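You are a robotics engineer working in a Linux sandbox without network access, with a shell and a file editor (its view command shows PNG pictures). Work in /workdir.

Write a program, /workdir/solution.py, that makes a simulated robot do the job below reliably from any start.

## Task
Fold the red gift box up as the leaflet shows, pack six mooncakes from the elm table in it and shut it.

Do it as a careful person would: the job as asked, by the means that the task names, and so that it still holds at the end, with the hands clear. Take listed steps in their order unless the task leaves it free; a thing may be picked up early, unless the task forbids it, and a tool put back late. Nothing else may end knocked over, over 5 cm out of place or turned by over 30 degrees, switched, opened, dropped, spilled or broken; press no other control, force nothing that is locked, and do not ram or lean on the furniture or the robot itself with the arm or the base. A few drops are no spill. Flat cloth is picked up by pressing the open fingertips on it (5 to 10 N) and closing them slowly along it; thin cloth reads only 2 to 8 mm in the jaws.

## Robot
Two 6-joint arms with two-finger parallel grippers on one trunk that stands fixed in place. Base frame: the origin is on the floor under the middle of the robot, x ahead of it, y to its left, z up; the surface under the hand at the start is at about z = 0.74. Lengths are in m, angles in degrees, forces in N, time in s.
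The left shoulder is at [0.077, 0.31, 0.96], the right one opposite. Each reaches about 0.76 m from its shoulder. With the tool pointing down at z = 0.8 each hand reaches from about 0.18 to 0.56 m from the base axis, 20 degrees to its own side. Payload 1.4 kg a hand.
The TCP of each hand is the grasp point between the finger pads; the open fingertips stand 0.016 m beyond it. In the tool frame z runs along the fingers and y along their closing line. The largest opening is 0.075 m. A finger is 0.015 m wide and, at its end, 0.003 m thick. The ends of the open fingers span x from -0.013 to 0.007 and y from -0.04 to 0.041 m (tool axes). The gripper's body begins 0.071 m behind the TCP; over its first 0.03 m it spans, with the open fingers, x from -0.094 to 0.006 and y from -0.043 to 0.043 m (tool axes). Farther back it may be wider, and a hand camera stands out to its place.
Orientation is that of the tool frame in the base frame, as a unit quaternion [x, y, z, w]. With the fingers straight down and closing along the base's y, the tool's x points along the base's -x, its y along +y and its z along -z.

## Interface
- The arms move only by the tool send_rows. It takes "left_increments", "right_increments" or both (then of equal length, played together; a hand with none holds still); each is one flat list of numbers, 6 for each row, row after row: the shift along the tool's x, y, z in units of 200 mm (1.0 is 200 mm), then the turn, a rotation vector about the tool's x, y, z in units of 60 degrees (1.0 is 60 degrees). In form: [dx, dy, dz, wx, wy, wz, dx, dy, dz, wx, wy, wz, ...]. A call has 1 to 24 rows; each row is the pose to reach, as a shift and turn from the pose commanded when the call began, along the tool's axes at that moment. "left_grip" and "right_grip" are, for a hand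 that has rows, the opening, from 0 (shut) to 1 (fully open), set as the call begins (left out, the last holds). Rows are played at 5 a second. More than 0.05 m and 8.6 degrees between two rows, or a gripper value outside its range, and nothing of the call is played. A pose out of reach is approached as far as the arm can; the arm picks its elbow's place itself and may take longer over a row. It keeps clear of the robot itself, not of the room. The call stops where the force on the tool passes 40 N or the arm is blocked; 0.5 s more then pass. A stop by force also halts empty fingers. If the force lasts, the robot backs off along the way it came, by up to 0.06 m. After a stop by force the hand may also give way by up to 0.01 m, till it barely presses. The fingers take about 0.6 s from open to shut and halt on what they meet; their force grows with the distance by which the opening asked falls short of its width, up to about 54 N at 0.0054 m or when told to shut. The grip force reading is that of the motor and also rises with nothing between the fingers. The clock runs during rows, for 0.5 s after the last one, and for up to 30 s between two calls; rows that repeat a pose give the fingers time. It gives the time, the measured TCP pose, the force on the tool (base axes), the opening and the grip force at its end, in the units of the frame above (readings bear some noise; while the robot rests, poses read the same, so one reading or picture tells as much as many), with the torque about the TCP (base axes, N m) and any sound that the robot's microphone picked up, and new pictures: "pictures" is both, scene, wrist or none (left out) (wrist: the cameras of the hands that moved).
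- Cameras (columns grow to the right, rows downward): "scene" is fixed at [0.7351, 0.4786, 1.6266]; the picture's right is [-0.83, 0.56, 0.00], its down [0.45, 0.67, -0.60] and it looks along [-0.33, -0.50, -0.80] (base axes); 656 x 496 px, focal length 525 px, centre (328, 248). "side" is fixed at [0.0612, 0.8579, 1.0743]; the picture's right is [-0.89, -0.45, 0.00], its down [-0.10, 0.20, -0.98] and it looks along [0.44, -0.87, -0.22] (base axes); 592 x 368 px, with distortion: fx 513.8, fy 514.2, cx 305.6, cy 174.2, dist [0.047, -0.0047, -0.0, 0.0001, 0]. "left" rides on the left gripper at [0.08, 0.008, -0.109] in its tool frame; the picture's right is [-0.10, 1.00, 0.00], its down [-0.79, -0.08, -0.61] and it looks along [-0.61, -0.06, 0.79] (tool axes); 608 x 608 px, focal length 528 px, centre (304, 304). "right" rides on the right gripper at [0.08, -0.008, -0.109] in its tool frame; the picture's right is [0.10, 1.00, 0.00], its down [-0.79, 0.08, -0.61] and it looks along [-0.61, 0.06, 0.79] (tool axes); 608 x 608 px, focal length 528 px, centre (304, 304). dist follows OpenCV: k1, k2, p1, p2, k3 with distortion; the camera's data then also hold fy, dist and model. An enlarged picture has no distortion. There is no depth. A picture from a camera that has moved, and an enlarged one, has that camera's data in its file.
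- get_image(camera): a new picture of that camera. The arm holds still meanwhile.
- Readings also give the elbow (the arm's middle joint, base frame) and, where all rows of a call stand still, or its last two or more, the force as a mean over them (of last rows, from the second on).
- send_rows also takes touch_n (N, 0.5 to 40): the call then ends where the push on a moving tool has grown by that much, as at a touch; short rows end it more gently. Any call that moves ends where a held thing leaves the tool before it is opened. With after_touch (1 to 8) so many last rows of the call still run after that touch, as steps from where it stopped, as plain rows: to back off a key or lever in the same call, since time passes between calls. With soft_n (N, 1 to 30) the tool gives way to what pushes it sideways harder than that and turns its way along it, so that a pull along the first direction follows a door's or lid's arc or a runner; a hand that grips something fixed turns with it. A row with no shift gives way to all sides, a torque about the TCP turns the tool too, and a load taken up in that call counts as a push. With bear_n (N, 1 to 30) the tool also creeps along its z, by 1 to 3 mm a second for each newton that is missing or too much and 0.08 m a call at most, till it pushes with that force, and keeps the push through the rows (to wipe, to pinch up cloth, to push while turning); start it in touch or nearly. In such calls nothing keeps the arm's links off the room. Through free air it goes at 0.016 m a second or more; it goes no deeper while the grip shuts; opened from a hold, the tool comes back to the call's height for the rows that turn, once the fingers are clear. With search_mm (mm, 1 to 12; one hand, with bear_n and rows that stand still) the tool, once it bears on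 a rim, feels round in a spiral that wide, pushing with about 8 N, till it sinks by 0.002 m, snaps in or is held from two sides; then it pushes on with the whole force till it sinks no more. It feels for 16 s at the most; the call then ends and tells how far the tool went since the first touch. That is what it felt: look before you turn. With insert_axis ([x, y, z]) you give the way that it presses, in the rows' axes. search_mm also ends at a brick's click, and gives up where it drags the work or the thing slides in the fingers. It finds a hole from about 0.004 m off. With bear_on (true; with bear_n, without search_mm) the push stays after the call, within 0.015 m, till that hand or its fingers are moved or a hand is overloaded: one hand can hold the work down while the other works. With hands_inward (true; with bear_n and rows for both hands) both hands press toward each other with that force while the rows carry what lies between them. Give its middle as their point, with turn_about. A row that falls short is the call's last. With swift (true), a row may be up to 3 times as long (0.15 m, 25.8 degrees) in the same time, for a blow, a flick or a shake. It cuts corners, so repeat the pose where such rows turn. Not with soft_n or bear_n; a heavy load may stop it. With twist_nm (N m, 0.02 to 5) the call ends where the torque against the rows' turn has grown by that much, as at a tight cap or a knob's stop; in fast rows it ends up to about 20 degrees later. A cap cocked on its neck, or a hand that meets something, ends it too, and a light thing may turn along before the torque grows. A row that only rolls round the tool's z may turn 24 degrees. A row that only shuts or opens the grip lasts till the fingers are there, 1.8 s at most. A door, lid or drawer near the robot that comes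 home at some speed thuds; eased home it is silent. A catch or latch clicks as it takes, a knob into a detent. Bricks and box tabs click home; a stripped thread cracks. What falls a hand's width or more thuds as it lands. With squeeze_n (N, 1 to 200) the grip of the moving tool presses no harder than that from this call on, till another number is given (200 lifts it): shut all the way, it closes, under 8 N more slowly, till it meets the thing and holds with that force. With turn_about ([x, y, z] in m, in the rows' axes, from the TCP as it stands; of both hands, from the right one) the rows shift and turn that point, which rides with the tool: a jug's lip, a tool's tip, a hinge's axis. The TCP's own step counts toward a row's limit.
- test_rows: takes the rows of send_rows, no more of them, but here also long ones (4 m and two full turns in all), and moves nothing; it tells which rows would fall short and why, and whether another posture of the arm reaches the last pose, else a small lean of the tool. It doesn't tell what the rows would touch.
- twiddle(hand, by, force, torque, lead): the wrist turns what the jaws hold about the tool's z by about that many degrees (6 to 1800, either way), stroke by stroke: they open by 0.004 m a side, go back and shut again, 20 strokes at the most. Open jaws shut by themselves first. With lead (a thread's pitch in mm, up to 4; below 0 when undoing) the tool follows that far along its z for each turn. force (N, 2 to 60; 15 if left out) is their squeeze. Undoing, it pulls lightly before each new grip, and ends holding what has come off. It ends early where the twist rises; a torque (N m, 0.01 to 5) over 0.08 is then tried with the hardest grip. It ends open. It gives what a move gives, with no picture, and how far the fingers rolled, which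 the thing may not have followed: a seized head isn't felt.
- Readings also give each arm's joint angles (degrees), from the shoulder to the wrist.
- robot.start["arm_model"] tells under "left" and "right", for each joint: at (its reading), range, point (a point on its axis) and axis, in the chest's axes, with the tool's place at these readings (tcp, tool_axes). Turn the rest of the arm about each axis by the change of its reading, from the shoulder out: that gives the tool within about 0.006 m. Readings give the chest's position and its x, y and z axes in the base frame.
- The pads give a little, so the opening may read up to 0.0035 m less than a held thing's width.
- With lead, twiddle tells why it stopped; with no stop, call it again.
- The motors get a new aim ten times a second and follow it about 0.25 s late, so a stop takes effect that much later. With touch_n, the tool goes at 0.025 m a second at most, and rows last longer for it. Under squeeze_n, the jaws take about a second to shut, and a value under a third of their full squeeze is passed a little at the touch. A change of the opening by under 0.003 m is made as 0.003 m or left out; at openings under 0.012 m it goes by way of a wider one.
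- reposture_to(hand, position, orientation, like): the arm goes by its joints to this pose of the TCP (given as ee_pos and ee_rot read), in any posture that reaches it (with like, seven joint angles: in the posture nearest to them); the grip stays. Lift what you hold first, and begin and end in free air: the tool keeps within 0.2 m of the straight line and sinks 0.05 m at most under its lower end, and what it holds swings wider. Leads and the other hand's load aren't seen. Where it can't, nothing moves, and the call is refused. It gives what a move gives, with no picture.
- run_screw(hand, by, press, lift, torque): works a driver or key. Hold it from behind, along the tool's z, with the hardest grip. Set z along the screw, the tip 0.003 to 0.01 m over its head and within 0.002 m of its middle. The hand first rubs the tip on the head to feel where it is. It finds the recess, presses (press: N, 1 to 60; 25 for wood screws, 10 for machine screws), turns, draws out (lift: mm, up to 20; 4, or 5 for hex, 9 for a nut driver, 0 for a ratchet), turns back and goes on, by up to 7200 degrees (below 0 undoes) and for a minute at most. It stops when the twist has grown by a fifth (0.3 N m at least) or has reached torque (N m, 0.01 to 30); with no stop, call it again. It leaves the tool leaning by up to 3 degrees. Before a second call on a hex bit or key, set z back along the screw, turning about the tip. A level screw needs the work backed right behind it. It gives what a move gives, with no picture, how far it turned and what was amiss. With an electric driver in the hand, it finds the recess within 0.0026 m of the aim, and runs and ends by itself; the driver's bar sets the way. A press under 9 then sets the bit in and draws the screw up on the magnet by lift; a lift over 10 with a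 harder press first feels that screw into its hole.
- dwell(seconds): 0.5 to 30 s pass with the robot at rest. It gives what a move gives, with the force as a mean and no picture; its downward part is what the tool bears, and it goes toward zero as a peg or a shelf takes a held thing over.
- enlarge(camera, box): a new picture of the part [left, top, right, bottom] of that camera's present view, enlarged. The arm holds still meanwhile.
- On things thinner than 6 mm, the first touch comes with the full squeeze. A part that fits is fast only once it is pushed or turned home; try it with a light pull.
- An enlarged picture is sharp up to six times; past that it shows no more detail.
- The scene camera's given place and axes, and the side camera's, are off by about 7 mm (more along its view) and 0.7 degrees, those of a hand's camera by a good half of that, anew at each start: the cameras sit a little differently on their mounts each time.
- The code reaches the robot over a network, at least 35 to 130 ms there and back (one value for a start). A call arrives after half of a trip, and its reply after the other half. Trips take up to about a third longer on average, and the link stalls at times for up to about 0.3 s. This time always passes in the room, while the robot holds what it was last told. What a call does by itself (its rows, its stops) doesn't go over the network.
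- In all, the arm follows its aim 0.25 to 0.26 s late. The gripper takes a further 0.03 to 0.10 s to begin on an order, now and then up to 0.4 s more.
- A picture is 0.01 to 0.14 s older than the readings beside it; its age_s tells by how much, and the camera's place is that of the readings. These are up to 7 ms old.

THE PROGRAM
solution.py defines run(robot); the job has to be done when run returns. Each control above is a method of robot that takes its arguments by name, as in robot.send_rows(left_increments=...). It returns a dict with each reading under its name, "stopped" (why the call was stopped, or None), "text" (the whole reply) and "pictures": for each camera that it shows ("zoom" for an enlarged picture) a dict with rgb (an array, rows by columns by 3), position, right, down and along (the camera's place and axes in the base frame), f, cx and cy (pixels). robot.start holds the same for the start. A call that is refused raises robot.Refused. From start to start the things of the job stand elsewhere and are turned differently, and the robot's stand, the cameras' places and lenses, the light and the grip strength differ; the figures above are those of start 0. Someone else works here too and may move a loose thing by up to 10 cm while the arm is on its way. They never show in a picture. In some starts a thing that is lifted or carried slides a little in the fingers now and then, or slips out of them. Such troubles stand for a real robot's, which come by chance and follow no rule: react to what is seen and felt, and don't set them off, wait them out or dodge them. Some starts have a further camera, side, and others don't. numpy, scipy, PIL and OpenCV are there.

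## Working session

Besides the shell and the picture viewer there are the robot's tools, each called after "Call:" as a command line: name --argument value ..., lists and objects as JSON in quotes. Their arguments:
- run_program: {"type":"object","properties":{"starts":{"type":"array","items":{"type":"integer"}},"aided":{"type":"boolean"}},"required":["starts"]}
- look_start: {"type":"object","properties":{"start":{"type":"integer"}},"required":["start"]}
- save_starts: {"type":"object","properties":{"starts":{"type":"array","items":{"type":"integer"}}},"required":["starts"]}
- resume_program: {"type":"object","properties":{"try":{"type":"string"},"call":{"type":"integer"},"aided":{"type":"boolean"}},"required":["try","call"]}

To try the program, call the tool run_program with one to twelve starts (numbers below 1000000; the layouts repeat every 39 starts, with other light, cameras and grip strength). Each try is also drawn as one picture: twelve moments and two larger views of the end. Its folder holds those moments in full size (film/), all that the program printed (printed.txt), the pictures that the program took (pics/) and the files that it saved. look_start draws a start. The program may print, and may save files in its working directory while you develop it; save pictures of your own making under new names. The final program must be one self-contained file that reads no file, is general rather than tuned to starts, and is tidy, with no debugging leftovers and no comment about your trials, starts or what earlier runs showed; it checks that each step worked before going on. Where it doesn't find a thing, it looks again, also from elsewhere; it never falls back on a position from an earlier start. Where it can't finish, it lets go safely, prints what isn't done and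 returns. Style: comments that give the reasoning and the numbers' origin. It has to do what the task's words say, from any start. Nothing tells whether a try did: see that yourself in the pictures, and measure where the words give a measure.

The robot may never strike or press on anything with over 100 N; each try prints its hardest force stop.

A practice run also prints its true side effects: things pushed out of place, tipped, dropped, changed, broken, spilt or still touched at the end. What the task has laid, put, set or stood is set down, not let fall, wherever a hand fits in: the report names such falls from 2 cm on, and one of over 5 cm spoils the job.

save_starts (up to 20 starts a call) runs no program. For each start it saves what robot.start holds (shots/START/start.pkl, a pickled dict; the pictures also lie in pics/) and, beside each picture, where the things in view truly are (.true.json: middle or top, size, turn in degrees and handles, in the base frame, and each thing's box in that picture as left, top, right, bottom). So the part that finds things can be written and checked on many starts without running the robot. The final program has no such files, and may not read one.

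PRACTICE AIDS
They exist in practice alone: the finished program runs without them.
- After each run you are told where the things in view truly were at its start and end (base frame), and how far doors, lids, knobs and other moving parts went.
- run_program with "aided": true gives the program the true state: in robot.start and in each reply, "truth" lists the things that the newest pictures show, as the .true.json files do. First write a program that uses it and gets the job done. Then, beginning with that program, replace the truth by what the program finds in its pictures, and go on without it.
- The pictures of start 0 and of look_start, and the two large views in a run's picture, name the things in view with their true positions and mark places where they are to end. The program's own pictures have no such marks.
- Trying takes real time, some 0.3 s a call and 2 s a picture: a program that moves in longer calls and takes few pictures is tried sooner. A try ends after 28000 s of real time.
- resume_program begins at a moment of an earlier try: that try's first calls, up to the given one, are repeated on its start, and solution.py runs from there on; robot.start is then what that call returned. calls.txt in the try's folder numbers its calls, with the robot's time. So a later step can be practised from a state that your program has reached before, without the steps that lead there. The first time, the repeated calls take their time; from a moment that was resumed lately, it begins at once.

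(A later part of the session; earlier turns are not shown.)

```bash
cd /workdir; cat src/5_cell.py
```

```text
# ------------------------------------------------------------------------------------------------
# Moving the arms. Their joints are springs, so a push is asked for by commanding the joints beyond
# where they are to be. A pace is the most that a row may shift, turn, and change a joint.

QUICK, STEADY, SLOW, CREEP = (0.043, 7.6, 20), (0.02, 6.5, 12), (0.011, 5, 4), (0.006, 3, 3)
MOST_ROWS = 24
FULL_SQUEEZE = 200
# The room that a ball should have: the farther from the fingertips, the more an error of angle tells.
NEED = np.r_[np.interp(length(HAND[:, :3]), [0.01, 0.1], [0.002, 0.012]), np.full(len(ARM_RADII), 0.015)]
IS_FINGER, IS_END = (np.pad(flags, (0, len(ARM_RADII))) for flags in (JAW_OF != 0, FINGER_END))
ARMS_APART = 0.04
STRETCHED, SETTLING = 50, 3.5  # with its elbow straighter than this, an arm takes seconds to come to rest
ALL = slice(None)


def other(side):
    return SIDES[side == "left"]


class Key:
    """A pose of the fingertips in the box frame.

    With it go the opening, a push (at a point of the tip frame), the carton's shape meanwhile (its
    changed creases and the floor's motion), and the panels that the fingers may touch.
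    """

    def __init__(self, T, width=0.0, force=NONE, at=NONE, folds=(), touch=(), floor=np.eye(4)):
        self.T, self.width, self.force, self.at = T, width, np.asarray(force, float), at
        self.folds, self.touch, self.floor = dict(folds), touch, floor

    def but(self, by=NONE, back=0.0, **changes):
        """This key shifted, drawn back along the fingers, or otherwise changed."""
        return Key(**{**vars(self), "T": shift(by) @ self.T @ shift(-back * Z), **changes})

    def slack(self, by=NONE, back=0.0, **changes):
        return self.but(by, back, force=NONE, **changes)


class Batch:
    """Keys side by side as arrays."""

    def __init__(self, keys, folds):
        self.T, self.width, self.force, self.at, self.floor = (
            np.array([getattr(key, name) for key in keys]) for name in ("T", "width", "force", "at", "floor"))
        self.angles = np.array([list({**folds, **key.folds}.values()) for key in keys])
        self.touch = np.array([[name in key.touch for name in NAMES] for key in keys])

    def from_carton(self, centres, which, balls=ALL, berth=0):
        """For these keys, the least margin of balls (in the box frame) from the panels and the table."""
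        margins, berth = [], np.broadcast_to(berth, len(which))
        for part in np.array_split(np.arange(len(which)), len(which) // 100 + 1):
            index, at = which[part], centres[part]
            touch = self.touch[index, :, None]
            gaps = from_panels(self.floor[index, None] @ fold(self.angles[index]), at)
            gaps[touch & IS_FINGER[balls] | touch.any(1, keepdims=True) & IS_END[balls]] = 1
            gaps = np.minimum(gaps.min(1) - berth[part, None], np.where(IS_END[balls], 1, at[..., 2]))
            margins.append(((gaps - RADII[balls]) / NEED[balls]).min(1))
        return np.concatenate(margins)


class Hand:
    """An arm's latest readings, the pose that it has been told, and the joint angles meant by that."""

    def __init__(self, side, chain, start):
        self.side, self.chain = side, chain
        self.sign = np.sign(chain.point[0, 1])
        self.update(start)
        self.anchor()

    def update(self, reply):
        position, quaternion, self.width, self.squeeze = (
            reply[f"{self.side}_{name}"] for name in ("ee_pos", "ee_rot", "width", "grasp_force"))
        self.read = pose(Rotation.from_quat(quaternion).as_matrix(), position)
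        q = self.chain.joints(self.read)
        self.q = q if np.isfinite(q).all() else np.array(reply[f"{self.side}_joint angles"])[Chain.USED]

    def anchor(self):
        """Rows are relative, so taking the reading in free air for the command cancels sag and friction."""
        self.command = self.aim = self.q

    def rows(self, path):
        steps = inverse(self.chain.forward(self.command)[0]) @ self.chain.forward(path)[0]
        return np.hstack([steps[:, :3, 3] / 0.2, rotvec(steps) / np.radians(60)]).ravel().tolist()

    def rows_needed(self, a, b, pace):
        T = self.chain.forward(np.linspace(a, b, 9))[0]
        steps = inverse(T[:-1]) @ T[1:]
        sizes = 8 * length(steps[:, :3, 3]).max(), 8 * np.degrees(length(rotvec(steps))).max(), abs(b - a).max()
        return max(1, int(np.ceil(max(np.divide(sizes, pace)))))

    def slack(self, q, command):
        """The margin to the lag at which the arm counts as blocked: 0.125 m or 20.5 degrees at the tool."""
        lag = inverse(self.chain.forward(q)[0]) @ self.chain.forward(command)[0]
        return np.minimum((0.125 - length(lag[:, :3, 3])) / 0.015, (20.5 - np.degrees(length(rotvec(lag)))) / 3)

    def spare(self, q):
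        """The margin to the joints' stops; a stretched elbow and a straight wrist are avoided too."""
        spare = np.minimum(q - self.chain.range[:, 0], self.chain.range[:, 1] - q)
        return np.nan_to_num(((spare - [3, 3, 12, 3, 8, 3]) / [12, 12, 25, 12, 12, 12]).min(-1), nan=-9)


class Cell:
    """The robot, and all that it knows of the things before it."""

    def __init__(self, robot):
        self.robot, start = robot, robot.start
        chest = pose(np.transpose(start["chest axes"]), start["chest position"])
        self.hands = {side: Hand(side, Chain(start["arm_model"][side], chest), start) for side in SIDES}
        self.belief, self.room = Belief(), Room()
        views = {name: View(start["pictures"][name], self.hands, name) for name in ("scene", *SIDES)}
        self.mounts = {side: views[side].mount for side in SIDES}
        self.scene = views["scene"]
        self.belief.discover([self.belief.admit(view) for view in views.values()])
        self.clicks, self.goes, self.tried = 0, collections.Counter(), collections.Counter()

    def call(self, name, **arguments):
        try:
            reply = getattr(self.robot, name)(**arguments)
        except self.robot.Refused as refusal:
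            raise Trouble(f"the robot refused a call: {refusal}") from refusal
        for side, hand in self.hands.items():
            if f"{side}_ee_pos" in reply:
                hand.update(reply)
        self.clicks += str(reply.get("heard")).count("click")
        return reply

    def wait(self, seconds):
        self.call("dwell", seconds=seconds)

    # -- Between the box frame and the joints

    def tip(self, side):
        """Where the fingertips truly are, in the box frame."""
        hand, belief = self.hands[side], self.belief
        T = hand.chain.forward(hand.q + belief.joint_errors(hand, hand.q))[0]
        return inverse(belief.box) @ nudge(belief[side, "base"]) @ T @ TIP

    def centres(self, side, q, width):
        """The true centres of an arm's balls at joint readings."""
        hand = self.hands[side]
        centres = body_centres(hand.chain, q + self.belief.joint_errors(hand, q), width)
        return apply(nudge(self.belief[side, "base"]), centres)

    def standing(self, side):
        """An arm's balls as the robot checks them: where it is, and where it has been told to be."""
        hand = self.hands[side]
        return body_centres(hand.chain, np.array([hand.q, hand.command]), hand.width)

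    def joints(self, side, batch, box, which=ALL):
        """The joint readings at keys, and the commands that also give their pushes."""
        hand = self.hands[side]
        W = inverse(nudge(self.belief[side, "base"])) @ box @ batch.T[which]
        q = hand.chain.joints(W @ inverse(TIP))
        _, points, axes = hand.chain.forward(q)
        levers = cross(axes, apply(W, batch.at[which])[:, None] - points)
        q = q - self.belief.joint_errors(hand, q)
        return q, q + np.degrees((levers * rotate(box, batch.force[which])[:, None]).sum(-1) / STIFFNESS)

    def commands(self, side, keys):
        return self.joints(side, Batch(keys, self.belief.folds), self.belief.box)[1]

    def clearance(self, side, batch, which, box, q, command, cakes, berth=0):
        """The least margin from all things at each of these keys, and the balls that the robot checks.

        A berth is further room to keep in passing, as a panel may stand some degrees off.
        """
        centres = self.centres(side, q, batch.width[which])
        aimed = body_centres(self.hands[side].chain, command, batch.width[which])
        margins = [batch.from_carton(apply(inverse(box), centres), which, berth=berth),
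                   ((from_trunk(aimed[:, :-4]) - RADII[:-4] - 0.006) / 0.02).min(1),
                   (length(aimed[:, len(HAND) - 1, None] - aimed[:, -3:]).min(1) - 0.08) / 0.03,  # camera to upper arm
                   ((from_cakes(centres, cakes) - RADII - np.reshape(berth, (-1, 1)) / 2) / (NEED + 0.002)).min(1),
                   self.room.margin(centres)]
        return np.min(margins, 0), aimed

    # -- Rows

    def path(self, ends, pace):
        """Joint angles row by row, for one hand or both, through the same number of ends each."""
        paths = {side: [self.hands[side].command] for side in ends}
        for stage in zip(*ends.values()):
            count = max(self.hands[side].rows_needed(paths[side][-1], q, pace) for side, q in zip(ends, stage))
            for side, q in zip(ends, stage):
                paths[side] += list(np.linspace(paths[side][-1], q, count + 1)[1:])
        return {side: np.array(path[1:]) for side, path in paths.items()}

    def send(self, paths, options):
        """One call of rows. Gives the number of rows that are done."""
        rows = {f"{side}_increments": self.hands[side].rows(path) for side, path in paths.items()}
        reply = self.call("send_rows", **rows, **options)
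        short = " ".join(text for name, text in reply.items() if "out of reach" in name)
        by = re.search(r"take that pose.*short by ([\d.]+) m and ([\d.]+) deg", short)
        if by and float(by[1]) < 0.005 and float(by[2]) < 5:
            short = ""
        row = re.search(r"row (\d+)", reply["stopped"] or short)
        done = int(row[1]) - 1 if row else min(map(len, paths.values()))
        for side, path in paths.items() if done else ():
            self.hands[side].command = self.hands[side].aim = path[done - 1]
        if reply["stopped"]:
            # Any stop takes the push out of both hands.
            for hand in self.hands.values():
                hand.command = hand.q
        if short or reply["stopped"] and "left the tool" not in reply["stopped"]:
            raise Trouble(short or reply["stopped"])
        return done

    def play(self, paths, grips, holding=False, **options):
        """Play joint paths. Jaws that only slide off the card stop a call too; then it is taken up again."""
        options.update({f"{side}_grip": min(width / JAWS, 1.0) for side, width in grips.items()})
        for _ in range(12):
            count = min(map(len, paths.values()))
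            done = self.send({side: path[:MOST_ROWS] for side, path in paths.items()}, options)
            if done == count:
                return
            paths = {side: path[done:] for side, path in paths.items()}
            if done < MOST_ROWS:
                if holding:
                    raise Trouble("what was held has left the jaws")
                pushing = {side: [hand.aim] * (count - done) for side, hand in self.hands.items()
                           if abs(hand.aim - hand.command).max() > 1}
                paths = self.path({**pushing, **paths}, QUICK)
        raise Trouble("a move was stopped again and again")

    def both(self, keys, pace=SLOW, hold=0, grips=(), **options):
        """Lead hands through keys, as many for each, and stay for some rows at the last."""
        self.belief.suspect(name for side in keys for key in keys[side] for name in key.folds)
        ends = {side: self.commands(side, keys[side]) for side in keys}
        if not all(np.isfinite(q).all() for q in ends.values()):
            raise Trouble("a pose is out of reach")
        paths = {side: np.vstack([path] + [path[-1]] * hold) for side, path in self.path(ends, pace).items()}
        self.play(paths, dict(grips), **options)

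    def do(self, side, *keys, pace=STEADY, grip=None, **options):
        self.both({side: keys}, pace, grips={} if grip is None else {side: grip}, **options)

    def land(self, side, key):
        """Set the fingertips down before they push, or they would swing aside in the air."""
        self.do(side, key.slack(0.005 * Z), key.slack(-0.007 * Z), key, pace=SLOW)

    def pinch(self, side, key, thickness=CARD, squeeze=FULL_SQUEEZE):
        self.do(side, key, pace=CREEP, grip=0, squeeze_n=squeeze, hold=3 if squeeze == FULL_SQUEEZE else 8)
        self.check_grip(side, thickness)

    def check_grip(self, side, thickness=CARD):
        """The pads give, so a held thing reads somewhat thinner than it is."""
        if not max(0.3 * thickness, thickness - 0.009) < self.hands[side].width < thickness + 0.005:
            raise Trouble(f"the {side} jaws don't hold what they should")

    def let_go(self, side, key, width=0.026):
        self.do(side, key.slack(), grip=width, squeeze_n=FULL_SQUEEZE, hold=2)
        self.do(side, key.slack(back=0.05))

    # -- Through free air

    def route(self, side, key):
        """Rows to a key: straight by the joints where that is clear, else over the top or by the lookout."""
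        hand, here, rival = self.hands[side], self.tip(side), self.standing(other(side))
        width, box = max(hand.width, key.width), self.belief.box
        best = -np.inf, None
        for cost, height, aside in sorted((h + 0.15 * a, h, a) for h in (0, 0.08, 0.13, 0.19, 0.25) for a in (0, 1)):
            if best[0] > 0.8 - cost - 0.01:
                break
            stops = [Key(T).but(Z * (height - T[2, 3])) if height > T[2, 3] else None for T in (here, key.T)]
            stops = [stop for stop in (stops[0], aside and self.lookouts(side)[0], stops[1], key) if stop]
            ends = self.commands(side, stops)
            if not np.isfinite(ends[-1]).all():
                raise Trouble("a pose is out of reach")
            ends = {side: np.vstack([ends[:-1][hand.spare(ends[:-1]) > -0.2], ends[-1]])}
            probes = self.path(ends, (0.02, 10, 20))[side]
            probes = probes[1:-2] if len(probes) > 3 else probes[-1:]
            tips = (inverse(box) @ hand.chain.forward(probes)[0] @ TIP)[:, :3, 3]
            berth = np.clip(0.4 * cdist(tips, [here[:3, 3], key.T[:3, 3]]).min(1) - 0.006, 0, 0.02)
            margins, aimed = self.clearance(side, Batch([Key(key.T, width)], self.belief.folds), np.zeros(len(probes), int),
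                                            box, probes, probes, self.room.all_cakes(box), berth)
            score = min(margins.min(), between(aimed, rival) / ARMS_APART, 0.8) - cost
            if score > best[0]:
                best = score, ends
        return self.path(best[1], QUICK)[side]

    def travel(self, keys):
        """Bring hands to keys in free air: together where they keep apart, else one after the other."""
        keys = {side: key for side, key in keys.items() if abs(self.hands[side].width - key.width) > 0.004
                or not abs(self.commands(side, [key]) - self.hands[side].command).max() < 1.5}
        paths = {side: self.route(side, key) for side, key in keys.items()}
        if not paths:
            return
        count = max(map(len, paths.values())) + 1
        paths = {side: np.pad(path, ((0, count - len(path)), (0, 0)), "edge") for side, path in paths.items()}
        if len(paths) == 2:
            a, b = (body_centres(self.hands[side].chain, path, JAWS) for side, path in paths.items())
            gaps = list(map(between, a, b))
            if min(gaps) < min(2 * ARMS_APART, gaps[0], gaps[-1]) - 0.005:
                swap = min(between(a, b[0]), between(a[-1], b)) < min(between(a[0], b), between(a, b[-1]), ARMS_APART)
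                for side in list(keys)[::-1 if swap else 1]:
                    self.travel({side: keys[side]})
                return
        self.play(paths, {side: key.width for side, key in keys.items()}, squeeze_n=FULL_SQUEEZE)
        if min(self.hands[side].q[2] for side in keys) < STRETCHED:
            self.wait(SETTLING)
        for side in keys:
            self.hands[side].anchor()

    def back_off(self):
        """After any trouble: take the push away, open the jaws, and draw the fingers out the way they point."""
        for hand in self.hands.values():
            hand.aim = hand.command
        for side in sorted(SIDES, key=lambda side: -self.tip(side)[2, 3]):
            here = Key(self.tip(side))
            if here.T[2, 3] > 0.2:
                continue
            with contextlib.suppress(Trouble):
                self.do(side, here, grip=max(self.hands[side].width + 0.008, 0.024), squeeze_n=FULL_SQUEEZE, hold=2)
            for away in (here.but(back=0.06), here.but(0.06 * Z)):
                with contextlib.suppress(Trouble):
                    self.do(side, away)
                    self.hands[side].anchor()
                    break

    # -- Looking

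    def picture(self, camera):
        return View(self.call("get_image", camera=camera)["pictures"][camera], self.hands, camera)

    def close_up(self):
        """The scene camera's view of the carton and a hand's breadth around it."""
        camera = self.belief.camera(self.scene)[0]
        pixels = self.scene.project(camera, apply(self.belief.motions()[RIM_PANEL], RIM_AT))
        margin = 0.06 * self.scene.f / length(camera[:3, 3] - self.belief.box[:3, 3])
        box = np.r_[np.maximum(pixels.min(0) - margin, 0), np.minimum(pixels.max(0) + margin, self.scene.size)]
        if min(box[2:] - box[:2]) < 60:
            return self.picture("scene")
        return View(self.call("enlarge", camera="scene", box=box.tolist())["pictures"]["zoom"], self.hands, "scene")

    def gaze(self, side, position, target, roll=0):
        """The key with the fingertips at a place, and a target in the part of the picture that they leave free."""
        mount = inverse(TIP) @ self.mounts[side]
        own, eye = aim(rotate(mount, [0, -0.33, 1]), rotate(mount, Y)), position
        for _ in range(3):
            T = pose(aim(target - eye, Z) @ turn(Z, roll) @ own.T, position)
            eye = apply(T, mount[:3, 3])
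        return Key(inverse(self.belief.box) @ T, JAWS)

    def roomiest(self, side, keys, bonus=None, rival=None):
        """Keys in free air, best first, and clear of the other arm if they can be; none touches a thing."""
        batch, box = Batch(keys, self.belief.folds), self.belief.box
        q = self.joints(side, batch, box)[0]
        spare = self.hands[side].spare(q)
        which = np.flatnonzero(spare > 0)
        if not len(which):
            return []
        margins, centres = self.clearance(side, batch, which, box, q[which], q[which], self.room.all_cakes(box))
        margins = np.minimum(np.minimum(margins / 2, spare[which]), 1)
        gaps = [between(arm, rival) for arm in centres] if rival is not None else 1
        worth = margins + np.minimum(np.divide(gaps, ARMS_APART), 2) + (bonus(centres) if bonus else 0)
        return [keys[which[k]] for k in np.argsort(-worth, kind="stable") if margins[k] > 0.2]

    def lookouts(self, side, rival=None):
        """Places by the arm's own shoulder from which it sees the box, clear of what the other arm will sweep."""
        box, sign = self.belief.box, self.hands[side].sign
        keys = [self.gaze(side, np.array([x, sign * y, z]), apply(box, 0.04 * Y))
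                for z, x, y in grid((0.98, 1.05), (0.26, 0.32, 0.21), (0.25, 0.33, 0.18, 0.41))]
        eye = self.scene.given[:3, 3]
        sights = unit(apply(box, grid((-0.12, 0.12), (-0.14, 0, 0.14, 0.26), [0.02])) - eye)

        def bonus(centres):
            """The arm shouldn't hide the box from the scene camera either."""
            offsets = length(cross(sights[:, None, None], centres[:, COARSE] - eye))
            return (offsets > RADII[COARSE] + 0.015).all(-1).mean(0)

        return self.roomiest(side, keys, bonus, rival) or keys

    def look(self, went_well):
        """Stand back and find the box, its creases and the cakes; from other places too if need be."""
        for attempt in range(5):
            lookouts = {side: self.lookouts(side) for side in sorted(SIDES, key=lambda side: -self.tip(side)[2, 3])}
            try:
                self.travel({side: keys[attempt * 3 % len(keys)] for side, keys in lookouts.items()})
            except Trouble:
                self.back_off()
                continue
            views = [self.picture("scene") if attempt else self.close_up()] + [self.picture(side) for side in SIDES]
            trial = copy.deepcopy(self.belief)
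            if trial.follow([trial.admit(view) for view in views], 12 if went_well else 3) > 0.5 - 0.04 * attempt:
                self.belief = trial
                # Once the lid has been pushed over them, the cakes are out of sight and out of reach.
                for view in views if not self.goes["ShutLid"] else ():
                    self.room.notice(trial, view)
                return
        raise Trouble("the box can't be found")

    def seek_cakes(self):
        """While a cake is missing, look at the table part by part; an arm at its lookout hides what is below it."""
        room, choice = self.room, 5 * self.goes["search"]
        self.goes["search"] += 1
        for x, side in itertools.product((room.edge + 0.09, 0.56), SIDES[::-1]):
            if not room.missing:
                break
            sign = self.hands[side].sign
            target = np.array([x, sign * 0.28, TABLE])
            keys = self.roomiest(side, [self.gaze(side, target - 0.27 * heading(sign * azimuth, tilt), target, sign * roll)
                                        for azimuth, tilt, roll in grid((0, 30, 60, 90, 120), (35, 20), (0, 45, 90))])
            if keys:
                self.travel({other(side): self.lookouts(other(side))[0], side: keys[choice % len(keys)]})
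                for camera in (side, "scene"):
                    room.notice(self.belief, self.belief.admit(self.picture(camera)))

    def glance(self, side):
        """From close by, correct the hand's place against the box, and notice if someone has moved it."""
        self.belief.loosen(0.002, 0.5)
        for _ in range(2):
            seen, due = self.belief.adjust(self.belief.admit(self.picture(side)), 0.012)
            if seen >= 0.35 * due - 4:
                return
            self.wait(SETTLING)
            self.hands[side].anchor()
        raise Trouble("the box isn't where it was")

    def calibrate(self):
        """Look at the flat blank from differently turned wrists, which shows each joint's true zero."""
        for _ in range(3):
            self.travel({side: self.lookouts(side)[0] for side in SIDES})
            self.belief = belief = Belief()
            views = [belief.admit(self.picture(name)) for name in ("scene", *SIDES)]
            if belief.discover(views) < 0.35:
                continue
            first = belief.admit(self.close_up())
            belief.adjust(first, 0.05)
            for side in SIDES:
                box, sign = belief.box, self.hands[side].sign
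                for azimuth, tilt, roll in ((-80, 35, 0), (-5, 35, -35), (-40, 55, 40)):
                    keys = [self.gaze(side, box[:3, 3] - distance * heading(sign * (azimuth + a), tilt + t),
                                      apply(box, 0.04 * Y), sign * (roll + r))
                            for distance, a, t, r in grid((0.23, 0.29), (0, -20, 20), (0, -12, 12), (0, -25, 25))]
                    for key in self.roomiest(side, keys, rival=self.standing(other(side)))[:1]:
                        with contextlib.suppress(Trouble):
                            self.travel({side: key})
                        views.append(self.picture(side))
                self.travel({side: self.lookouts(side)[0]})
            # The pictures only fit together if nobody has moved the blank meanwhile.
            last = belief.admit(self.close_up())
            before, after = (np.divide(*np.sum(belief.support([view]), 1) + [0, 1]) for view in (first, last))
            if after < 0.7 * before:
                continue
            for side in SIDES:
                own = [view for view in views if view.hand and view.hand.side == side]
                belief.see_fingertips(own)
                for view in own:
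                    belief.adjust(belief.admit(view), 0.05)
            self.room.survey(belief, views)
            for view in views:
                self.room.notice(belief, view)
            return
        raise Trouble("the flat box can't be found")


# ------------------------------------------------------------------------------------------------
# Choosing how to do a step. A task spans a grid of ways; each way is a list of keys, and its score
# is its least margin from joint stops and from things (1 is ample, 0 touches) less a cost.

Way = collections.namedtuple("Way", "score task side how swept")


class Task:
    sides, grid = SIDES, []
    helper = None               # what the other hand does meanwhile
    together = [(ALL, ALL)]     # which keys of the two fall in the same time
    place = (0.41, 0.01, 172)   # where both wrists reach round the box best, for this step and the next ones

    def __init__(self, cell):
        self.cell, self.name = cell, type(self).__name__

    @property
    def folds(self):
        return self.cell.belief.folds

    def keys(self, *how):
        raise NotImplementedError

    def cost(self, *how):
        return 0.0

    def obstacles(self, box):
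        return self.cell.room.all_cakes(box)

    def drafts(self):
        """What holds wherever the box stands: the ways' keys, their costs, and how the hand fits the carton."""
        hows = list(itertools.product(*self.grid))
        batch = Batch([key for how in hows for key in self.keys(*how)], self.folds)
        balls, index = COARSE[COARSE < len(HAND)], np.arange(len(batch.T))
        centres = hand_centres(batch.T, batch.width)
        fit = batch.from_carton(centres[:, balls], index, balls)
        return (hows, batch, index.reshape(len(hows), -1), fit.reshape(len(hows), -1).min(1),
                np.array([self.cost(*how) for how in hows]), centres[:, BULK])

    def ways(self, box, side, count, rival=None):
        """The best few ways for a hand, if need be beside the other arm; one that has failed counts for less."""
        cell, hand, (hows, batch, index, fit, costs, bulk) = self.cell, self.cell.hands[side], self.drafts
        q, command = cell.joints(side, batch, box)
        # A fingertip can't land beside the table.
        landing = np.where(batch.T[:, 2, 3] < 0.008, apply(box, batch.T[:, :3, 3])[:, 0] - cell.room.edge, 1)
        reach = np.min([hand.spare(q), hand.spare(command), (landing - batch.width / 4) / 0.015], 0)
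        hard = (reach > -1) & (length(batch.force) > 9)
        reach[hard] = np.minimum(reach[hard], hand.slack(q[hard], command[hard]))
        margins = rough = np.minimum(reach[index].min(1), fit)
        if rival is not None:
            gaps = cdist(apply(box, bulk).reshape(-1, 3), rival[:, 0, COARSE].mean(0)) - GIRTH[COARSE]
            gaps = (gaps.min(1).reshape(len(hows), -1, len(BULK)) - GIRTH[BULK]).min((1, 2))
            rough = np.minimum(margins, gaps / (2.5 * ARMS_APART))
        costs = costs + [0.25 * cell.tried[self.name, side, how] for how in hows]
        best = [k for k in np.argsort(costs - np.minimum(rough, 1) - 0.02 * np.minimum(rough, 3))[:count]
                if margins[k] > -1]
        if not best:
            return []
        which = index[best].ravel()
        clear, aimed = cell.clearance(side, batch, which, box, q[which], command[which], self.obstacles(box))
        margins = np.minimum(margins[best], clear.reshape(len(best), -1).min(1))
        scores = np.minimum(margins, 1) + 0.02 * np.minimum(margins, 3) - costs[best]
        swept = np.concatenate([aimed, body_centres(hand.chain, q[which], batch.width[which])], 1)
        swept = swept.reshape(len(best), -1, 2, len(RADII), 3)
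        return [Way(scores[k], self, side, hows[best[k]], swept[k]) for k in np.argsort(-scores)]

    def plan(self, box, count=40):
        """The best score with the box at a pose, the way that has it, and the helper's way."""
        best = -9, None, None
        for side in self.sides:
            ways = [way for way in self.ways(box, side, count) if way.score > best[0]]
            if ways and not self.helper:
                best = ways[0].score, ways[0], None
            elif ways:
                aids = self.helper.ways(box, other(side), count, ways[0].swept[self.together[0][0]])
                for way, aid in itertools.product(ways[:8], aids):
                    if min(way.score, aid.score) > best[0]:
                        gap = min(between(way.swept[own], aid.swept[its]) for own, its in self.together)
                        score = min(way.score, aid.score, gap / ARMS_APART)
                        best = max(best, (score, way, aid), key=lambda plan: plan[0])
        return best

    def approach(self, way, aid):
        """Bring the hands to their first keys, let the helper take hold, and give the keys as now seen."""
        cell, idle = self.cell, other(way.side)
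        cell.travel({idle: self.helper.keys(*aid.how)[0] if aid else cell.lookouts(idle, way.swept)[0],
                     way.side: self.keys(*way.how)[0]})
        if aid:
            cell.glance(aid.side)
            self.helper.take_hold(aid)
        cell.glance(way.side)
        return self.keys(*way.how)
```

```bash
cd /workdir; sed -n 1,330p src/6_steps.py
```

```text
# ------------------------------------------------------------------------------------------------
# Taking hold of card. A crease is stiff up to some 25 degrees and soft beyond. Let go, it springs
# back to about 0.58 of the angle at which it was held, if that lasted 8 s or more; so a panel that
# is to stand square by itself is held near 147 degrees.

FLAT = np.eye(4)
SETTING = 9
OVER = 147
PANEL_LENGTH = {"side": 41.1 * MM, "inner": 40.1 * MM, "flap": 32.5 * MM}
SLANTS, FLIPS = (0, -20, 20, -35, 35, -50, 50), (1, -1)
AZIMUTHS = range(0, 360, 30)
FRONT, LID, EARS = ("front", "rim", "inner"), ("back", "lid", "flap"), ("front ear", "back ear")


def corner_rise(slant):
    """A slanted finger stands on a corner of its end, so its middle is higher."""
    return 4 * MM * abs(np.sin(np.radians(slant)))


class Bite:
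    """A way for the jaws to take a panel: where along its crease, how slanted, and which way round."""

    def __init__(self, name, along, slant, flip):
        self.name, self.along, self.slant, self.flip = name, along, slant, flip
        self.axis = PANELS[name][2]
        self.out = cross(Z, self.axis)
        self.touch = (name, PANELS[name][0])

    def axes(self, slant):
        """The fingers on the flat panel's faces, pointing at its crease."""
        z = turn(Z, slant) @ -self.out
        return np.column_stack([cross(self.flip * Z, z), self.flip * Z, z])

    def held(self, folds, out, floor=FLAT, width=0.004, force=NONE):
        """The panel between the jaws, their tips so far out from the crease."""
        T = floor @ motion_of(self.name, folds) @ pose(self.axes(self.slant), on_panel(self.name, self.along, out))
        return Key(T, width, force, folds=folds, touch=self.touch, floor=floor)

    def edge(self, folds, floor):
        length_of_panel = PANEL_LENGTH[self.name if self.name in PANEL_LENGTH else self.name[0]]
        return apply(floor @ motion_of(self.name, folds), on_panel(self.name, self.along, length_of_panel, -CARD / 2))

    def lift(self, shape, lean, push, loads):
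        """Keys that take a panel off the table; shape gives the carton's folds and floor along the way.

        The outer finger lands beside the free edge and lifts it by friction. The edge hangs on a
        corner of the finger's end, so once there is room below, the hand slants and skews to walk
        that corner under it. Then the card slides in between the fingers.
        """
        clear, keys = 0.024 * 0.2 / self.edge(*shape(0.2))[2], []
        for share, width, depth, slant, skew in (
                (0, 0.07, 0, 0, -6), (0.8 * clear, 0.06, 0, 0, -6), (clear, 0.06, 0, self.slant, -6),
                (clear + 0.06, 0.045, 0, self.slant, 5), (0.6, 0.03, 0, self.slant, 2),
                (1, 0.019, 0, self.slant, 0), (1, 0.019, 0.024, self.slant, 0)):
            folds, floor = shape(share)
            edge = self.edge(folds, floor)
            rise = unit(self.edge(*shape(share + 0.01)) - edge)
            force = push * cross(self.axis, rise) + np.interp(share, [0, 0.4, 1], [0, *loads]) * rise
            R = turn(self.axis, 83 - (lean - 7) * share ** 2) @ turn(self.out, skew * np.sign(self.slant))
            tip = edge + R @ (width / 2 * Z - (depth - corner_rise(slant)) * self.out)
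            keys.append(Key(pose(R @ self.axes(slant), tip), width, force, -self.flip * width / 2 * Y, folds, self.touch, floor))
        beside = keys[0].but(0.012 * self.out, force=-6 * Z)
        return [beside.slack(0.05 * Z), beside, keys[0].but(force=keys[0].force - 4 * Z)] + keys[1:]

    def straddle(self, width, inside, press=8):
        """Both fingertips level with the floor, the inner one bearing on it so far inside the crease."""
        return self.held({self.name: 90}, 0).but(
            self.out * (width / 2 - inside) + (CARD / 2 + 1.25 * corner_rise(self.slant)) * Z,
            width=width, force=-press * Z, at=self.flip * width / 2 * Y, folds={})


LIFT_KEYS = 9
SIDE_HOLD = 0.022  # nearer to the crease, the inner finger would jam in the fold


def take_edge(cell, side, keys):
    """Play a lift and shut the jaws on the card."""
    cell.land(side, keys[1])
    cell.do(side, keys[2], pace=(0.008, 6, 3))
    for key in keys[3:LIFT_KEYS]:
        cell.do(side, key, pace=(0.012, 4, 5), grip=key.width)
    cell.pinch(side, key.but(force=key.force / 2))


def astride(bite, folds):
    """The open jaws on both sides of a side's crease; the floor has to be pinned only if the side lies low."""
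    key = bite.straddle(0.066, 0.012)
    return key if folds[bite.name] < 42 else key.slack(0.018 * Z)


def take_side(cell, side, bite):
    """The outer finger wipes a side upright as the jaws shut. Gives their distance from the crease.

    Up to some 60 degrees the side's edge sticks to the pad and lifts the hand, so the push stays on.
    """
    key = astride(bite, cell.belief.folds)
    if key.force.any():
        cell.land(side, key)
        for width, inside in ((0.04, 0.008), (0.02, 0.006), (0.01, 0.004)):
            key = bite.straddle(width, inside, 12)
            cell.do(side, key, grip=width, hold=2)
    else:
        cell.do(side, key)
        key = bite.held({bite.name: 90}, SIDE_HOLD, force=-2 * Z)
    cell.pinch(side, key)
    return np.clip(cell.tip(side)[2, 3] - CARD / 2, 0.014, 0.032)


def beak(wall, outer, across, force, slant, flip, folds=(), along=0.0):
    """The jaws at the front or back wall, seen from the side, in mm.

    outer is the outer fingertip, out from the box's middle and up; across leads from it to the
    other fingertip, inward and up; the force is inward and up too.
    """
    s = 1 if wall == "back" else -1
    outer, across = MM * np.array([0, s * outer[0], outer[1]]), MM * np.array([0, -s * across[0], across[1]])
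    R = turn(X, angle_about(-s * Y, across, X) + 90 * s) @ Bite(wall, 0, slant, flip).axes(slant)
    T = pose(R, outer + across / 2 + corner_rise(slant) * Z + along * X)
    return Key(T, length(across), (0, -s * force[0], force[1]), folds=folds, touch=FRONT + LID)


def outside(name, out, folds, off=0):
    """The y and z of a point so far out on a panel's outer face and so far off it, all in mm."""
    return apply(motion_of(name, folds), on_panel(name, 0, out * MM, -CARD / 2 - off * MM))[1:] / MM


def pressing(point, tilt, azimuth, roll, width, force, **rest):
    """The fingertips bearing on a level face."""
    R = aim(heading(azimuth, tilt), -heading(azimuth + roll))
    return Key(pose(R, np.asarray(point) + corner_rise(tilt) * Z), width, -force * Z, **rest)


# ------------------------------------------------------------------------------------------------
# The helping hand. The blank weighs next to nothing, so all but the sides need it held down.

class Hold(Task):
    """Both open fingertips bear on card that still lies flat."""

    def __init__(self, cell, places, force, tilts=(0, 15, 30)):
        super().__init__(cell)
        self.grid, self.force = [places, tilts, AZIMUTHS, (0, 180)], force

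    def keys(self, y, *lean):
        key = pressing([0, y, CARD], *lean, 0.06, self.force, touch=("floor",) + FRONT + LID)
        return [key.slack(0.07 * Z), key]

    def cost(self, y, tilt, azimuth, roll):
        return tilt / 300 + (tilt == 0 and roll > 0)

    def take_hold(self, way):
        self.cell.land(way.side, self.keys(*way.how)[1])

    def release(self, way):
        above, key = self.keys(*way.how)
        self.cell.do(way.side, key.slack(), above)

    def leave(self, way, rival):
        self.release(way)
        self.cell.travel({way.side: self.cell.lookouts(way.side, rival.swept)[0]})


class Pin(Hold):
    """The shut fingers bear on the far side, near enough to its crease to keep it flat while the floor tips."""

    def __init__(self, cell):
        super().__init__(cell, (0.045, 0.02, -0.02, -0.045), 16)
        self.grid[1:] = (5, 20, 35), AZIMUTHS, (0, -90, 90)

    def keys(self, y, *lean):
        key = pressing([-0.105, y, CARD], *lean, 0, self.force, touch=("floor", ("side", FAR)),
                       folds={("side", FAR): RaiseSides.TIPPED}, floor=tipped(RaiseSides.TIPPED))
        return [key.slack(0.05 * Z, folds={}, floor=FLAT), key]

    def cost(self, y, tilt, azimuth, roll):
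        return tilt / 300


class Clamp(Hold):
    """The jaws hold the finished front wall, which is stiff, from above."""

    THICKNESS = 9.4 * MM

    def __init__(self, cell):
        Task.__init__(self, cell)
        self.grid = [SLANTS, FLIPS, (0, -0.04, 0.04)]

    def keys(self, slant, flip, along):
        key = beak("front", (83, 26), (24, 0), (0, 0), slant, flip, along=along)
        return [key.but(0.05 * Z), key]

    def cost(self, slant, flip, along):
        return abs(slant) / 300 + 2 * abs(along)

    def take_hold(self, way):
        key = self.keys(*way.how)[1]
        self.cell.do(way.side, key, hold=1)
        self.cell.pinch(way.side, key, self.THICKNESS)

    def release(self, way):
        self.cell.let_go(way.side, self.keys(*way.how)[1], 0.024)


# ------------------------------------------------------------------------------------------------
# The leaflet's steps. Each one says what it expects of the creases; the next look finds the truth.

def tipped(angle):
    """The floor's motion when it tips about the far side's crease."""
    return spin(HINGES["side", FAR], -angle)


class RaiseSides(Task):
    """Lift the near edge with the far side pinned: that creases both sides, so that fingers get behind them."""

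    TIPPED = 57
    grid = [((30, 30), (38, 22)), (55, 74), (0, -0.03, 0.03), (-30, 30), FLIPS]
    together = [(np.s_[:LIFT_KEYS + 1], ALL)]

    def __init__(self, cell):
        super().__init__(cell)
        self.helper = Pin(cell)

    def keys(self, lift, release, *how):
        near, far, (tilt, lean) = ("side", NEAR), ("side", FAR), lift
        bite = Bite(near, *how)
        eased = bite.held({near: release}, 0.022)
        return (bite.lift(lambda u: ({near: 5 * u, far: tilt * u}, tipped(tilt * u)), lean, 4, (0.9, 1.5))
                + [bite.held({near: a, far: self.TIPPED}, 0.022, tipped(b)) for a, b in ((20, self.TIPPED), (50, 20), (80, 6))]
                + [bite.held({near: 95}, 0.022, force=-4 * Z), eased, eased.but(back=0.05, width=0.03)])

    def cost(self, lift, release, *how):
        """The side is best let go where it will rest, but near the robot's beam the hand can't lie so flat."""
        return (release - 55) / 150

    def do(self, way, aid):
        cell, side, keys = self.cell, way.side, self.approach(way, aid)
        take_edge(cell, side, keys)
        keys = keys[LIFT_KEYS:]
        cell.do(side, keys[0])
        cell.wait(7)
        self.helper.leave(aid, way)
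        cell.belief.expect({("side", NEAR): 53, ("side", FAR): 28})
        cell.do(side, *keys[1:3])
        cell.do(side, keys[3], pace=SLOW)
        cell.wait(4)
        cell.do(side, keys[4])
        cell.let_go(side, keys[4], 0.03)


class FoldSide(Task):
    """Pinch a side from above and lay it over onto the floor; pressed down, the table takes the reaction.

    A side that leans out holds its front ear up, and the front wall's rim would jam on that. Once the
    ears are in, they meet the floor just past square, so then the side is only held upright for a while.
    """

    grid = [(0, -0.045, 0.045), SLANTS, FLIPS]

    def __init__(self, cell, s, ears_in=False):
        self.cell, self.panel, self.name = cell, ("side", s), ("upright" if ears_in else "side", s)
        self.over = 92 if ears_in else OVER + 2

    def keys(self, *how, out=SIDE_HOLD):
        bite = Bite(self.panel, *how)
        start, eased = astride(bite, self.folds), bite.held({self.panel: 88}, out + 0.002)
        return ([start.slack((0.065 - start.T[2, 3]) * Z), start]
                + [bite.held({self.panel: a}, out, force=-4 * Z) for a in np.linspace(min(self.over, 105), self.over, 3)]
                + [eased, eased.but(back=0.05, width=0.03)])

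    def cost(self, along, slant, flip):
        return abs(slant) / 400 + abs(along)

    def do(self, way, aid):
        cell, side, s = self.cell, way.side, self.panel[1]
        self.approach(way, aid)
        keys = self.keys(*way.how, out=take_side(cell, side, Bite(self.panel, *way.how)))
        # Flat ears meet the floor before the side is quite over, and stay bent back a little.
        cell.belief.expect({self.panel: 87, **{(ear, s): -12 for ear in EARS if self.folds[ear, s] < 20}})
        cell.do(side, *keys[2:5])
        cell.wait(SETTING)
        cell.do(side, keys[5])
        cell.let_go(side, keys[5], 0.03)


class FoldTab(Task):
    """An ear or a wing: the jaws come round it, shut, turn it over, bring it back to square and open."""

    lag, setting = 0, SETTING

    def do(self, way, aid):
        cell, side, keys = self.cell, way.side, self.approach(way, aid)
        cell.do(side, keys[1], hold=1)
        cell.pinch(side, keys[2])
        over = motion_of(self.name, keys[5].folds)
        farther = over @ spin(HINGES[self.name], self.lag) @ inverse(over)
        cell.belief.expect({self.name: 0.58 * (keys[5].folds[self.name] + self.lag)})
        cell.do(side, *keys[3:5], keys[5].but(T=farther @ keys[5].T), pace=(0.012, 7.5, 12))
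        cell.check_grip(side)
        cell.wait(self.setting)
        cell.do(side, keys[6], pace=(0.02, 7.5, 12))
        cell.let_go(side, keys[6], 0.022)
        self.helper.release(aid)


class FoldEar(FoldTab):
    """The wrist may start part of the way round, with the jaws opened wider, to spare its roll."""

    def __init__(self, cell, name):
        self.cell, self.name = cell, name
        # At a pinch the front wall pushes its ears home as it rises; the back wall would jam on its own.
        self.grid = [(OVER,) if name[0] == "back ear" else (OVER, 135), (0, 12, 24, 36), FLIPS, (0, 18, 34)]
        folds = self.folds
        places = (-0.1, -0.135) * (abs(folds["front"]) < 8) + (0.16, 0.19, 0.22) * (abs(folds["back"] + folds["lid"]) < 8)
        self.helper = Hold(cell, places or (0,), 16)

    def keys(self, over, lean, flip, ahead):
        wall, rest = PANELS[self.name][0], self.folds[self.name]
        bite = Bite(self.name, 0, -self.name[1] * PANELS[self.name][2][0] * (90 - lean), flip)
        # A finger's heel slopes out at 36 degrees. Where it faces the crease, it has to clear the side.
        out = 0.024 + 0.017 * np.tan(np.radians(36 - lean)) * (bite.axes(bite.slant)[:, 0] @ bite.out > 0)

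        def at(angle, width=0.004):
            return bite.held({wall: self.folds[wall], self.name: angle}, out, width=width)

        first, skew = rest + ahead, np.tan(np.radians(ahead))
        start = at(first, 0.028 + 0.03 * skew)
        start = start.but(-flip * start.T[:3, 1] * (out + 0.004) * skew, folds={})
        return ([start.but(back=0.05), start] + [at(a) for a in np.linspace(first, over, 4)]
                + [at(86), at(86, 0.022).but(back=0.05)])
```

```bash
cd /workdir; grep -n "def \|^class " src/4_sight.py; sed -n '/^class Belief/,/def support/p' src/4_sight.py
```

```text
13:def sample(image, pixels):
19:class View:
22:    def __init__(self, picture, hands, name):
36:    def pixels(self, local):
39:    def project(self, camera, points):
42:    def mask(self, camera, centres, radii):
50:    def edge_distances(self):
64:    def trace(self, points, tangents):
74:    def agreement(self, points, tangents, tolerance):
83:def finger_apex(brightness, guess):
103:def card_edges(eye, motions, pick):
127:def hunt(score, guess, middle, span, count):
137:class Belief:
147:    def __init__(self):
168:    def __getitem__(self, key):
171:    def __setitem__(self, key, value):
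174:    def renew(self, key, value):
181:    def loosen(self, way, share=0.0):
187:    def box(self):
192:    def box(self, B):
196:    def folds(self):
199:    def expect(self, folds):
203:    def suspect(self, creases):
206:    def lock(self):
213:    def motions(self):
216:    def joint_errors(self, hand, q):
221:    def camera(self, view):
238:    def admit(self, view):
254:    def solve(self, measure, prior, rounds):
265:    def see_fingertips(self, views):
274:        def residuals(six):
277:        def measure():
288:    def slopes(self, view, flat, panels, normals):
304:    def refine(self, views, reaches=(0.005, 0.003, 0.002), first=None):
326:            def measure():
340:    def support(self, views, tolerance=0.003):
351:    def seek_box(self, views, way, angle, count):
360:        def score(tries, tolerance):
371:    def discover(self, views):
384:    def seek_folds(self, views, group, trust):
395:        def score(tries, tolerance):
410:    def follow(self, views, trust):
438:    def adjust(self, view, way):
456:def from_above(belief, view, height):
465:def disc_mean(image, radius):
471:def over_wood(free, warm, red):
481:def find_cakes(belief, view):
510:def cell_of(point):
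514:def in_tray(points):
518:class Room:
526:    def __init__(self):
530:    def all_cakes(self, box):
534:    def without(self, cakes):
542:    def margin(self, centres):
549:    def survey(self, belief, views):
557:        def border(values, where, start):
574:    def missing(self):
577:    def free_spots(self):
580:    def notice(self, belief, view):
588:        def from_sight(cake):
591:        def gone(cake):
594:        def steep(cake):
597:        def fits(cake):
class Belief:
    """One Gaussian over the arms' errors, the cameras' mounts, the box's pose and its creases (in radians)."""

    # Creases that are sought together, and the angles that they can have.
    GROUPS = ([{("side", s): (-5, 110)} for s in (NEAR, FAR)]
              + [{(ear, s): (-35, 115)} for ear in ("front ear", "back ear") for s in (NEAR, FAR)]
              + [{"front": (-5, 95), "rim": (-5, 100), "inner": (-10, 115)}, {"back": (-5, 95), "lid": (-15, 100)}]
              + [{("wing", s): (-20, 115)} for s in (NEAR, FAR)] + [{"flap": (-20, 115)}])
    TOUCHED, LEFT_ALONE = 6, 2.5

    def __init__(self):
        # The task gives the cameras' errors; a joint's zero, sag and play add up to its 2 to 6 degrees.
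        spreads = {"scene": [0.008, 0.008, 0.015, 0.012, 0.012, 0.012],
                   "box": [0.1, 0.1, 0.0003, 0.002, 0.002, 0.5], "folds": [0.004] * len(CREASES)}
        for side in SIDES:
            spreads[side, "zero"] = np.radians([1.0, 0.7, 0.7, 2.5, 2.5, 3.5])
            spreads[side, "sag"] = np.radians([0, 0.04, 0.05, 0.15, 0.15, 0])
            spreads[side, "play"] = np.radians([0.15, 0.2, 0.15, 0.2, 0.25, 0.25])
            spreads[side, "base"] = [0.005, 0.005, 0.002, 0.004, 0.006, 0]
            spreads[side, "mount"] = [0.004, 0.004, 0.008, 0.007, 0.007, 0.007]
        ends = np.cumsum([len(v) for v in spreads.values()])
        self.part = {key: np.arange(end - len(v), end) for (key, v), end in zip(spreads.items(), ends)}
        self.spread = np.concatenate(list(spreads.values())) + 1e-7
        self.x, self.P = np.zeros(ends[-1]), np.diag(self.spread ** 2)
        self["box"] = [0.45, 0, TABLE, 0, 0, np.pi]
        for side in SIDES:
            self[side, "sag"] = np.radians([0, 0.04, 0.05, 0.12, 0.1, 0])
        # By how many degrees each crease may have changed since the last look; 0 if it is flat or locked.
        self.doubt = dict.fromkeys(CREASES, 0)
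        self.locked = False

    def __getitem__(self, key):
        return self.x[self.part[key]]

    def __setitem__(self, key, value):
        self.x[self.part[key]] = value

    def renew(self, key, value):
        """Forget all about these unknowns but that they are near a value."""
        index = self.part[key]
        self.x[index] = value
        self.P[index, :] = self.P[:, index] = 0
        self.P[index, index] = self.spread[index] ** 2

    def loosen(self, way, share=0.0):
        """The box may have moved by so much, and its creases by such a share of their doubt."""
        index = np.r_[self.part["box"][[0, 1, 5]], self.part["folds"]]
        self.P[index, index] += np.square(np.r_[way, way, way / 0.15, share * np.radians(list(self.doubt.values()))])

    @property
    def box(self):
        x, y, z, pitch, roll, yaw = self["box"]
        return nudge(np.array([x, y, z, pitch, roll, 0])) @ pose(turn(Z, np.degrees(yaw)))

    @box.setter
    def box(self, B):
        self["box"] = [*B[:2, 3], TABLE, 0, 0, np.radians(yaw_of(B))]

    @property
    def folds(self):
        return dict(zip(CREASES, np.degrees(self["folds"]).tolist()))

    def expect(self, folds):
        self["folds"] = np.radians(list({**self.folds, **folds}.values()))
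        self.suspect(folds)

    def suspect(self, creases):
        self.doubt.update(dict.fromkeys(creases, self.TOUCHED))

    def lock(self):
        self.expect(LOCKED)
        self.locked, index = True, self.part["folds"][[CREASES.index(name) for name in LOCKED]]
        self.P[index, :] = self.P[:, index] = 0
        self.P[index, index] = self.spread[index] ** 2
        self.doubt.update(dict.fromkeys(LOCKED, 0))

    def motions(self):
        return self.box @ fold(np.degrees(self["folds"]))

    def joint_errors(self, hand, q):
        """True minus read joint angles."""
        side = hand.side
        return np.degrees(self[side, "zero"] + self[side, "play"] + self[side, "sag"] * hand.chain.weight_torques(q))

    def camera(self, view):
        """A picture's true camera pose, and as twists (v, w) how each unknown moves it."""
        twists = np.zeros((len(self.x), 6))
        if view.hand:
            side, chain, q = view.hand.side, view.hand.chain, view.hand.q
            key = side, "mount"
            T, p, a = chain.forward(q + self.joint_errors(view.hand, q))
            T = nudge(self[side, "base"]) @ T @ view.mount @ nudge(self[key])
            twists[self.part[side, "base"]] = np.eye(6)
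            for name, gain in (("zero", 1), ("play", 1), ("sag", chain.weight_torques(q)[:, None])):
                twists[self.part[side, name]] = gain * np.hstack([cross(p, a), a])
        else:
            key, T = "scene", view.given @ nudge(self["scene"])
        axes = T[:3, :3].T
        twists[self.part[key]] = np.block([[axes, 0 * axes], [cross(T[:3, 3], axes), axes]])
        return T, twists

    def admit(self, view):
        """Mask the arms out of a new picture. A hand's camera has moved, so its play is new."""
        if view.hand:
            self.renew((view.hand.side, "play"), 0)
        camera = self.camera(view)[0]
        for hand in view.hands:
            centres = body_centres(hand.chain, hand.q + self.joint_errors(hand, hand.q), hand.width)
            centres = apply(nudge(self[hand.side, "base"]), centres)
            if hand is view.hand:
                count = 2 * len(FINGER)
                view.mask(camera, centres[:count], RADII[:count] + 4 * MM)
                view.free[int(view.project(view.mount, [0.012, 0, -0.045])[1]):] = 0  # the palm
            else:
                view.mask(camera, centres, RADII + 14 * MM)
        return view

    def solve(self, measure, prior, rounds):
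        """Gauss-Newton from the present mean; measure() gives weighted residuals and slopes."""
        scale = np.outer(self.spread, self.spread)
        information = np.linalg.inv(self.P / scale)
        for _ in range(rounds):
            r, J = measure()
            J = J * self.spread
            H = information + J.T @ J
            self.x = self.x - self.spread * np.linalg.solve(H, J.T @ r + information @ ((self.x - prior) / self.spread))
        return np.linalg.inv(H) * scale

    def see_fingertips(self, views):
        """Tie a hand's camera to its open fingers, which stand out in the mean of several pictures."""
        view, brightness = views[0], np.mean([np.exp(view.bright) for view in views], 0)
        key = view.hand.side, "mount"
        tips = np.array([APEX * [1, s, 1] + s * view.hand.width / 2 * Y for s in (1, -1)])
        found = [finger_apex(brightness, p) for p in view.project(view.mount, tips)]
        if found[0] is None or found[1] is None:
            return False

        def residuals(six):
            return (view.project(view.mount @ nudge(six), tips) - found).ravel() / 0.6

        def measure():
            r, J = residuals(self[key]), np.zeros((4, len(self.x)))
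            J[:, self.part[key]] = np.transpose([residuals(self[key] + 1e-6 * e) - r for e in np.eye(6)]) / 1e-6
            return r, J

        prior = self.x.copy()
        P = self.solve(measure, prior, 3)
        fits = abs(residuals(self[key])).max() < 2.5
        self.x, self.P = (self.x, P) if fits else (prior, self.P)
        return fits

    def slopes(self, view, flat, panels, normals):
        """Pixels of points of the blank, and how each unknown moves them along image normals."""
        camera, twists = self.camera(view)
        motions = self.motions()
        points = apply(motions[panels], flat)
        local = apply(inverse(camera), points)
        pull = np.hstack([normals, -(normals * local[:, :2]).sum(1, keepdims=True) / local[:, 2:]])
        pull = (pull * view.f / local[:, 2:]) @ camera[:3, :3].T
        wrench = np.hstack([pull, cross(points, pull)])
        J = -wrench @ twists.T
        J[:, self.part["box"]] = np.hstack([pull, cross(points - self.box[:3, 3], pull)])
        axes = rotate(motions[1:], [PANELS[name][2] for name in CREASES])
        pivots = apply(motions[1:], [PANELS[name][1] for name in CREASES])
        J[:, self.part["folds"]] = wrench @ np.hstack([cross(pivots, axes), axes]).T * CARRIES[:, panels].T
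        return view.pixels(local), J

    def refine(self, views, reaches=(0.005, 0.003, 0.002), first=None):
        """Fit all unknowns to the edges nearest to the expected ones (as if the box stood at `first`)."""
        prior = self.x.copy()
        for reach in reaches:
            motions = self.motions() if first is None else first @ inverse(self.box) @ self.motions()
            first, matches = None, []
            for view in views:
                camera = self.camera(view)[0]
                flat, points, tangents, shown = card_edges(camera[:3, 3], motions, slice(None))
                pixels, normals, weight, scale = view.trace(apply(inverse(camera), points), tangents @ camera[:3, :3])
                use = np.flatnonzero(shown & (weight > 0.3))
                steps = np.outer(reach * scale[use] + 1, np.linspace(-1, 1, 25))
                line = pixels[use, None] + steps[..., None] * normals[use, None]
                over, free = sample(view.red, line) - RED, sample(view.free, line) > 0.99
                a, b = over[:, :-1], over[:, 1:]
                offsets = steps[:, :-1] + np.diff(steps) * a / np.maximum(a - b, 1e-6)
                offsets = np.where((a > 0) & (b <= 0) & free[:, :-1] & free[:, 1:], offsets, np.inf)
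                offset = offsets[np.arange(len(use)), abs(offsets).argmin(1)]
                use, offset = use[np.isfinite(offset)], offset[np.isfinite(offset)]
                matches.append((view, flat[use], RIM_PANEL[use], normals[use],
                                pixels[use] + offset[:, None] * normals[use], scale[use]))

            def measure():
                rows = []
                for view, flat, panels, normals, found, scale in matches:
                    pixels, J = self.slopes(view, flat, panels, normals)
                    r = ((pixels - found) * normals).sum(1)
                    # Neighbouring points err alike, so each counts for little; far-off ones for less.
                    noise = (1 + 0.4 * reach * scale) * np.sqrt(1 + (r / (0.3 + 0.3 * reach * scale)) ** 2)
                    rows.append(np.column_stack([r, J]) / noise[:, None])
                rows = np.vstack(rows)
                return rows[:, 0], rows[:, 1:]

            P = self.solve(measure, prior, 3)
        self.P = P

    def support(self, views, tolerance=0.003):
```

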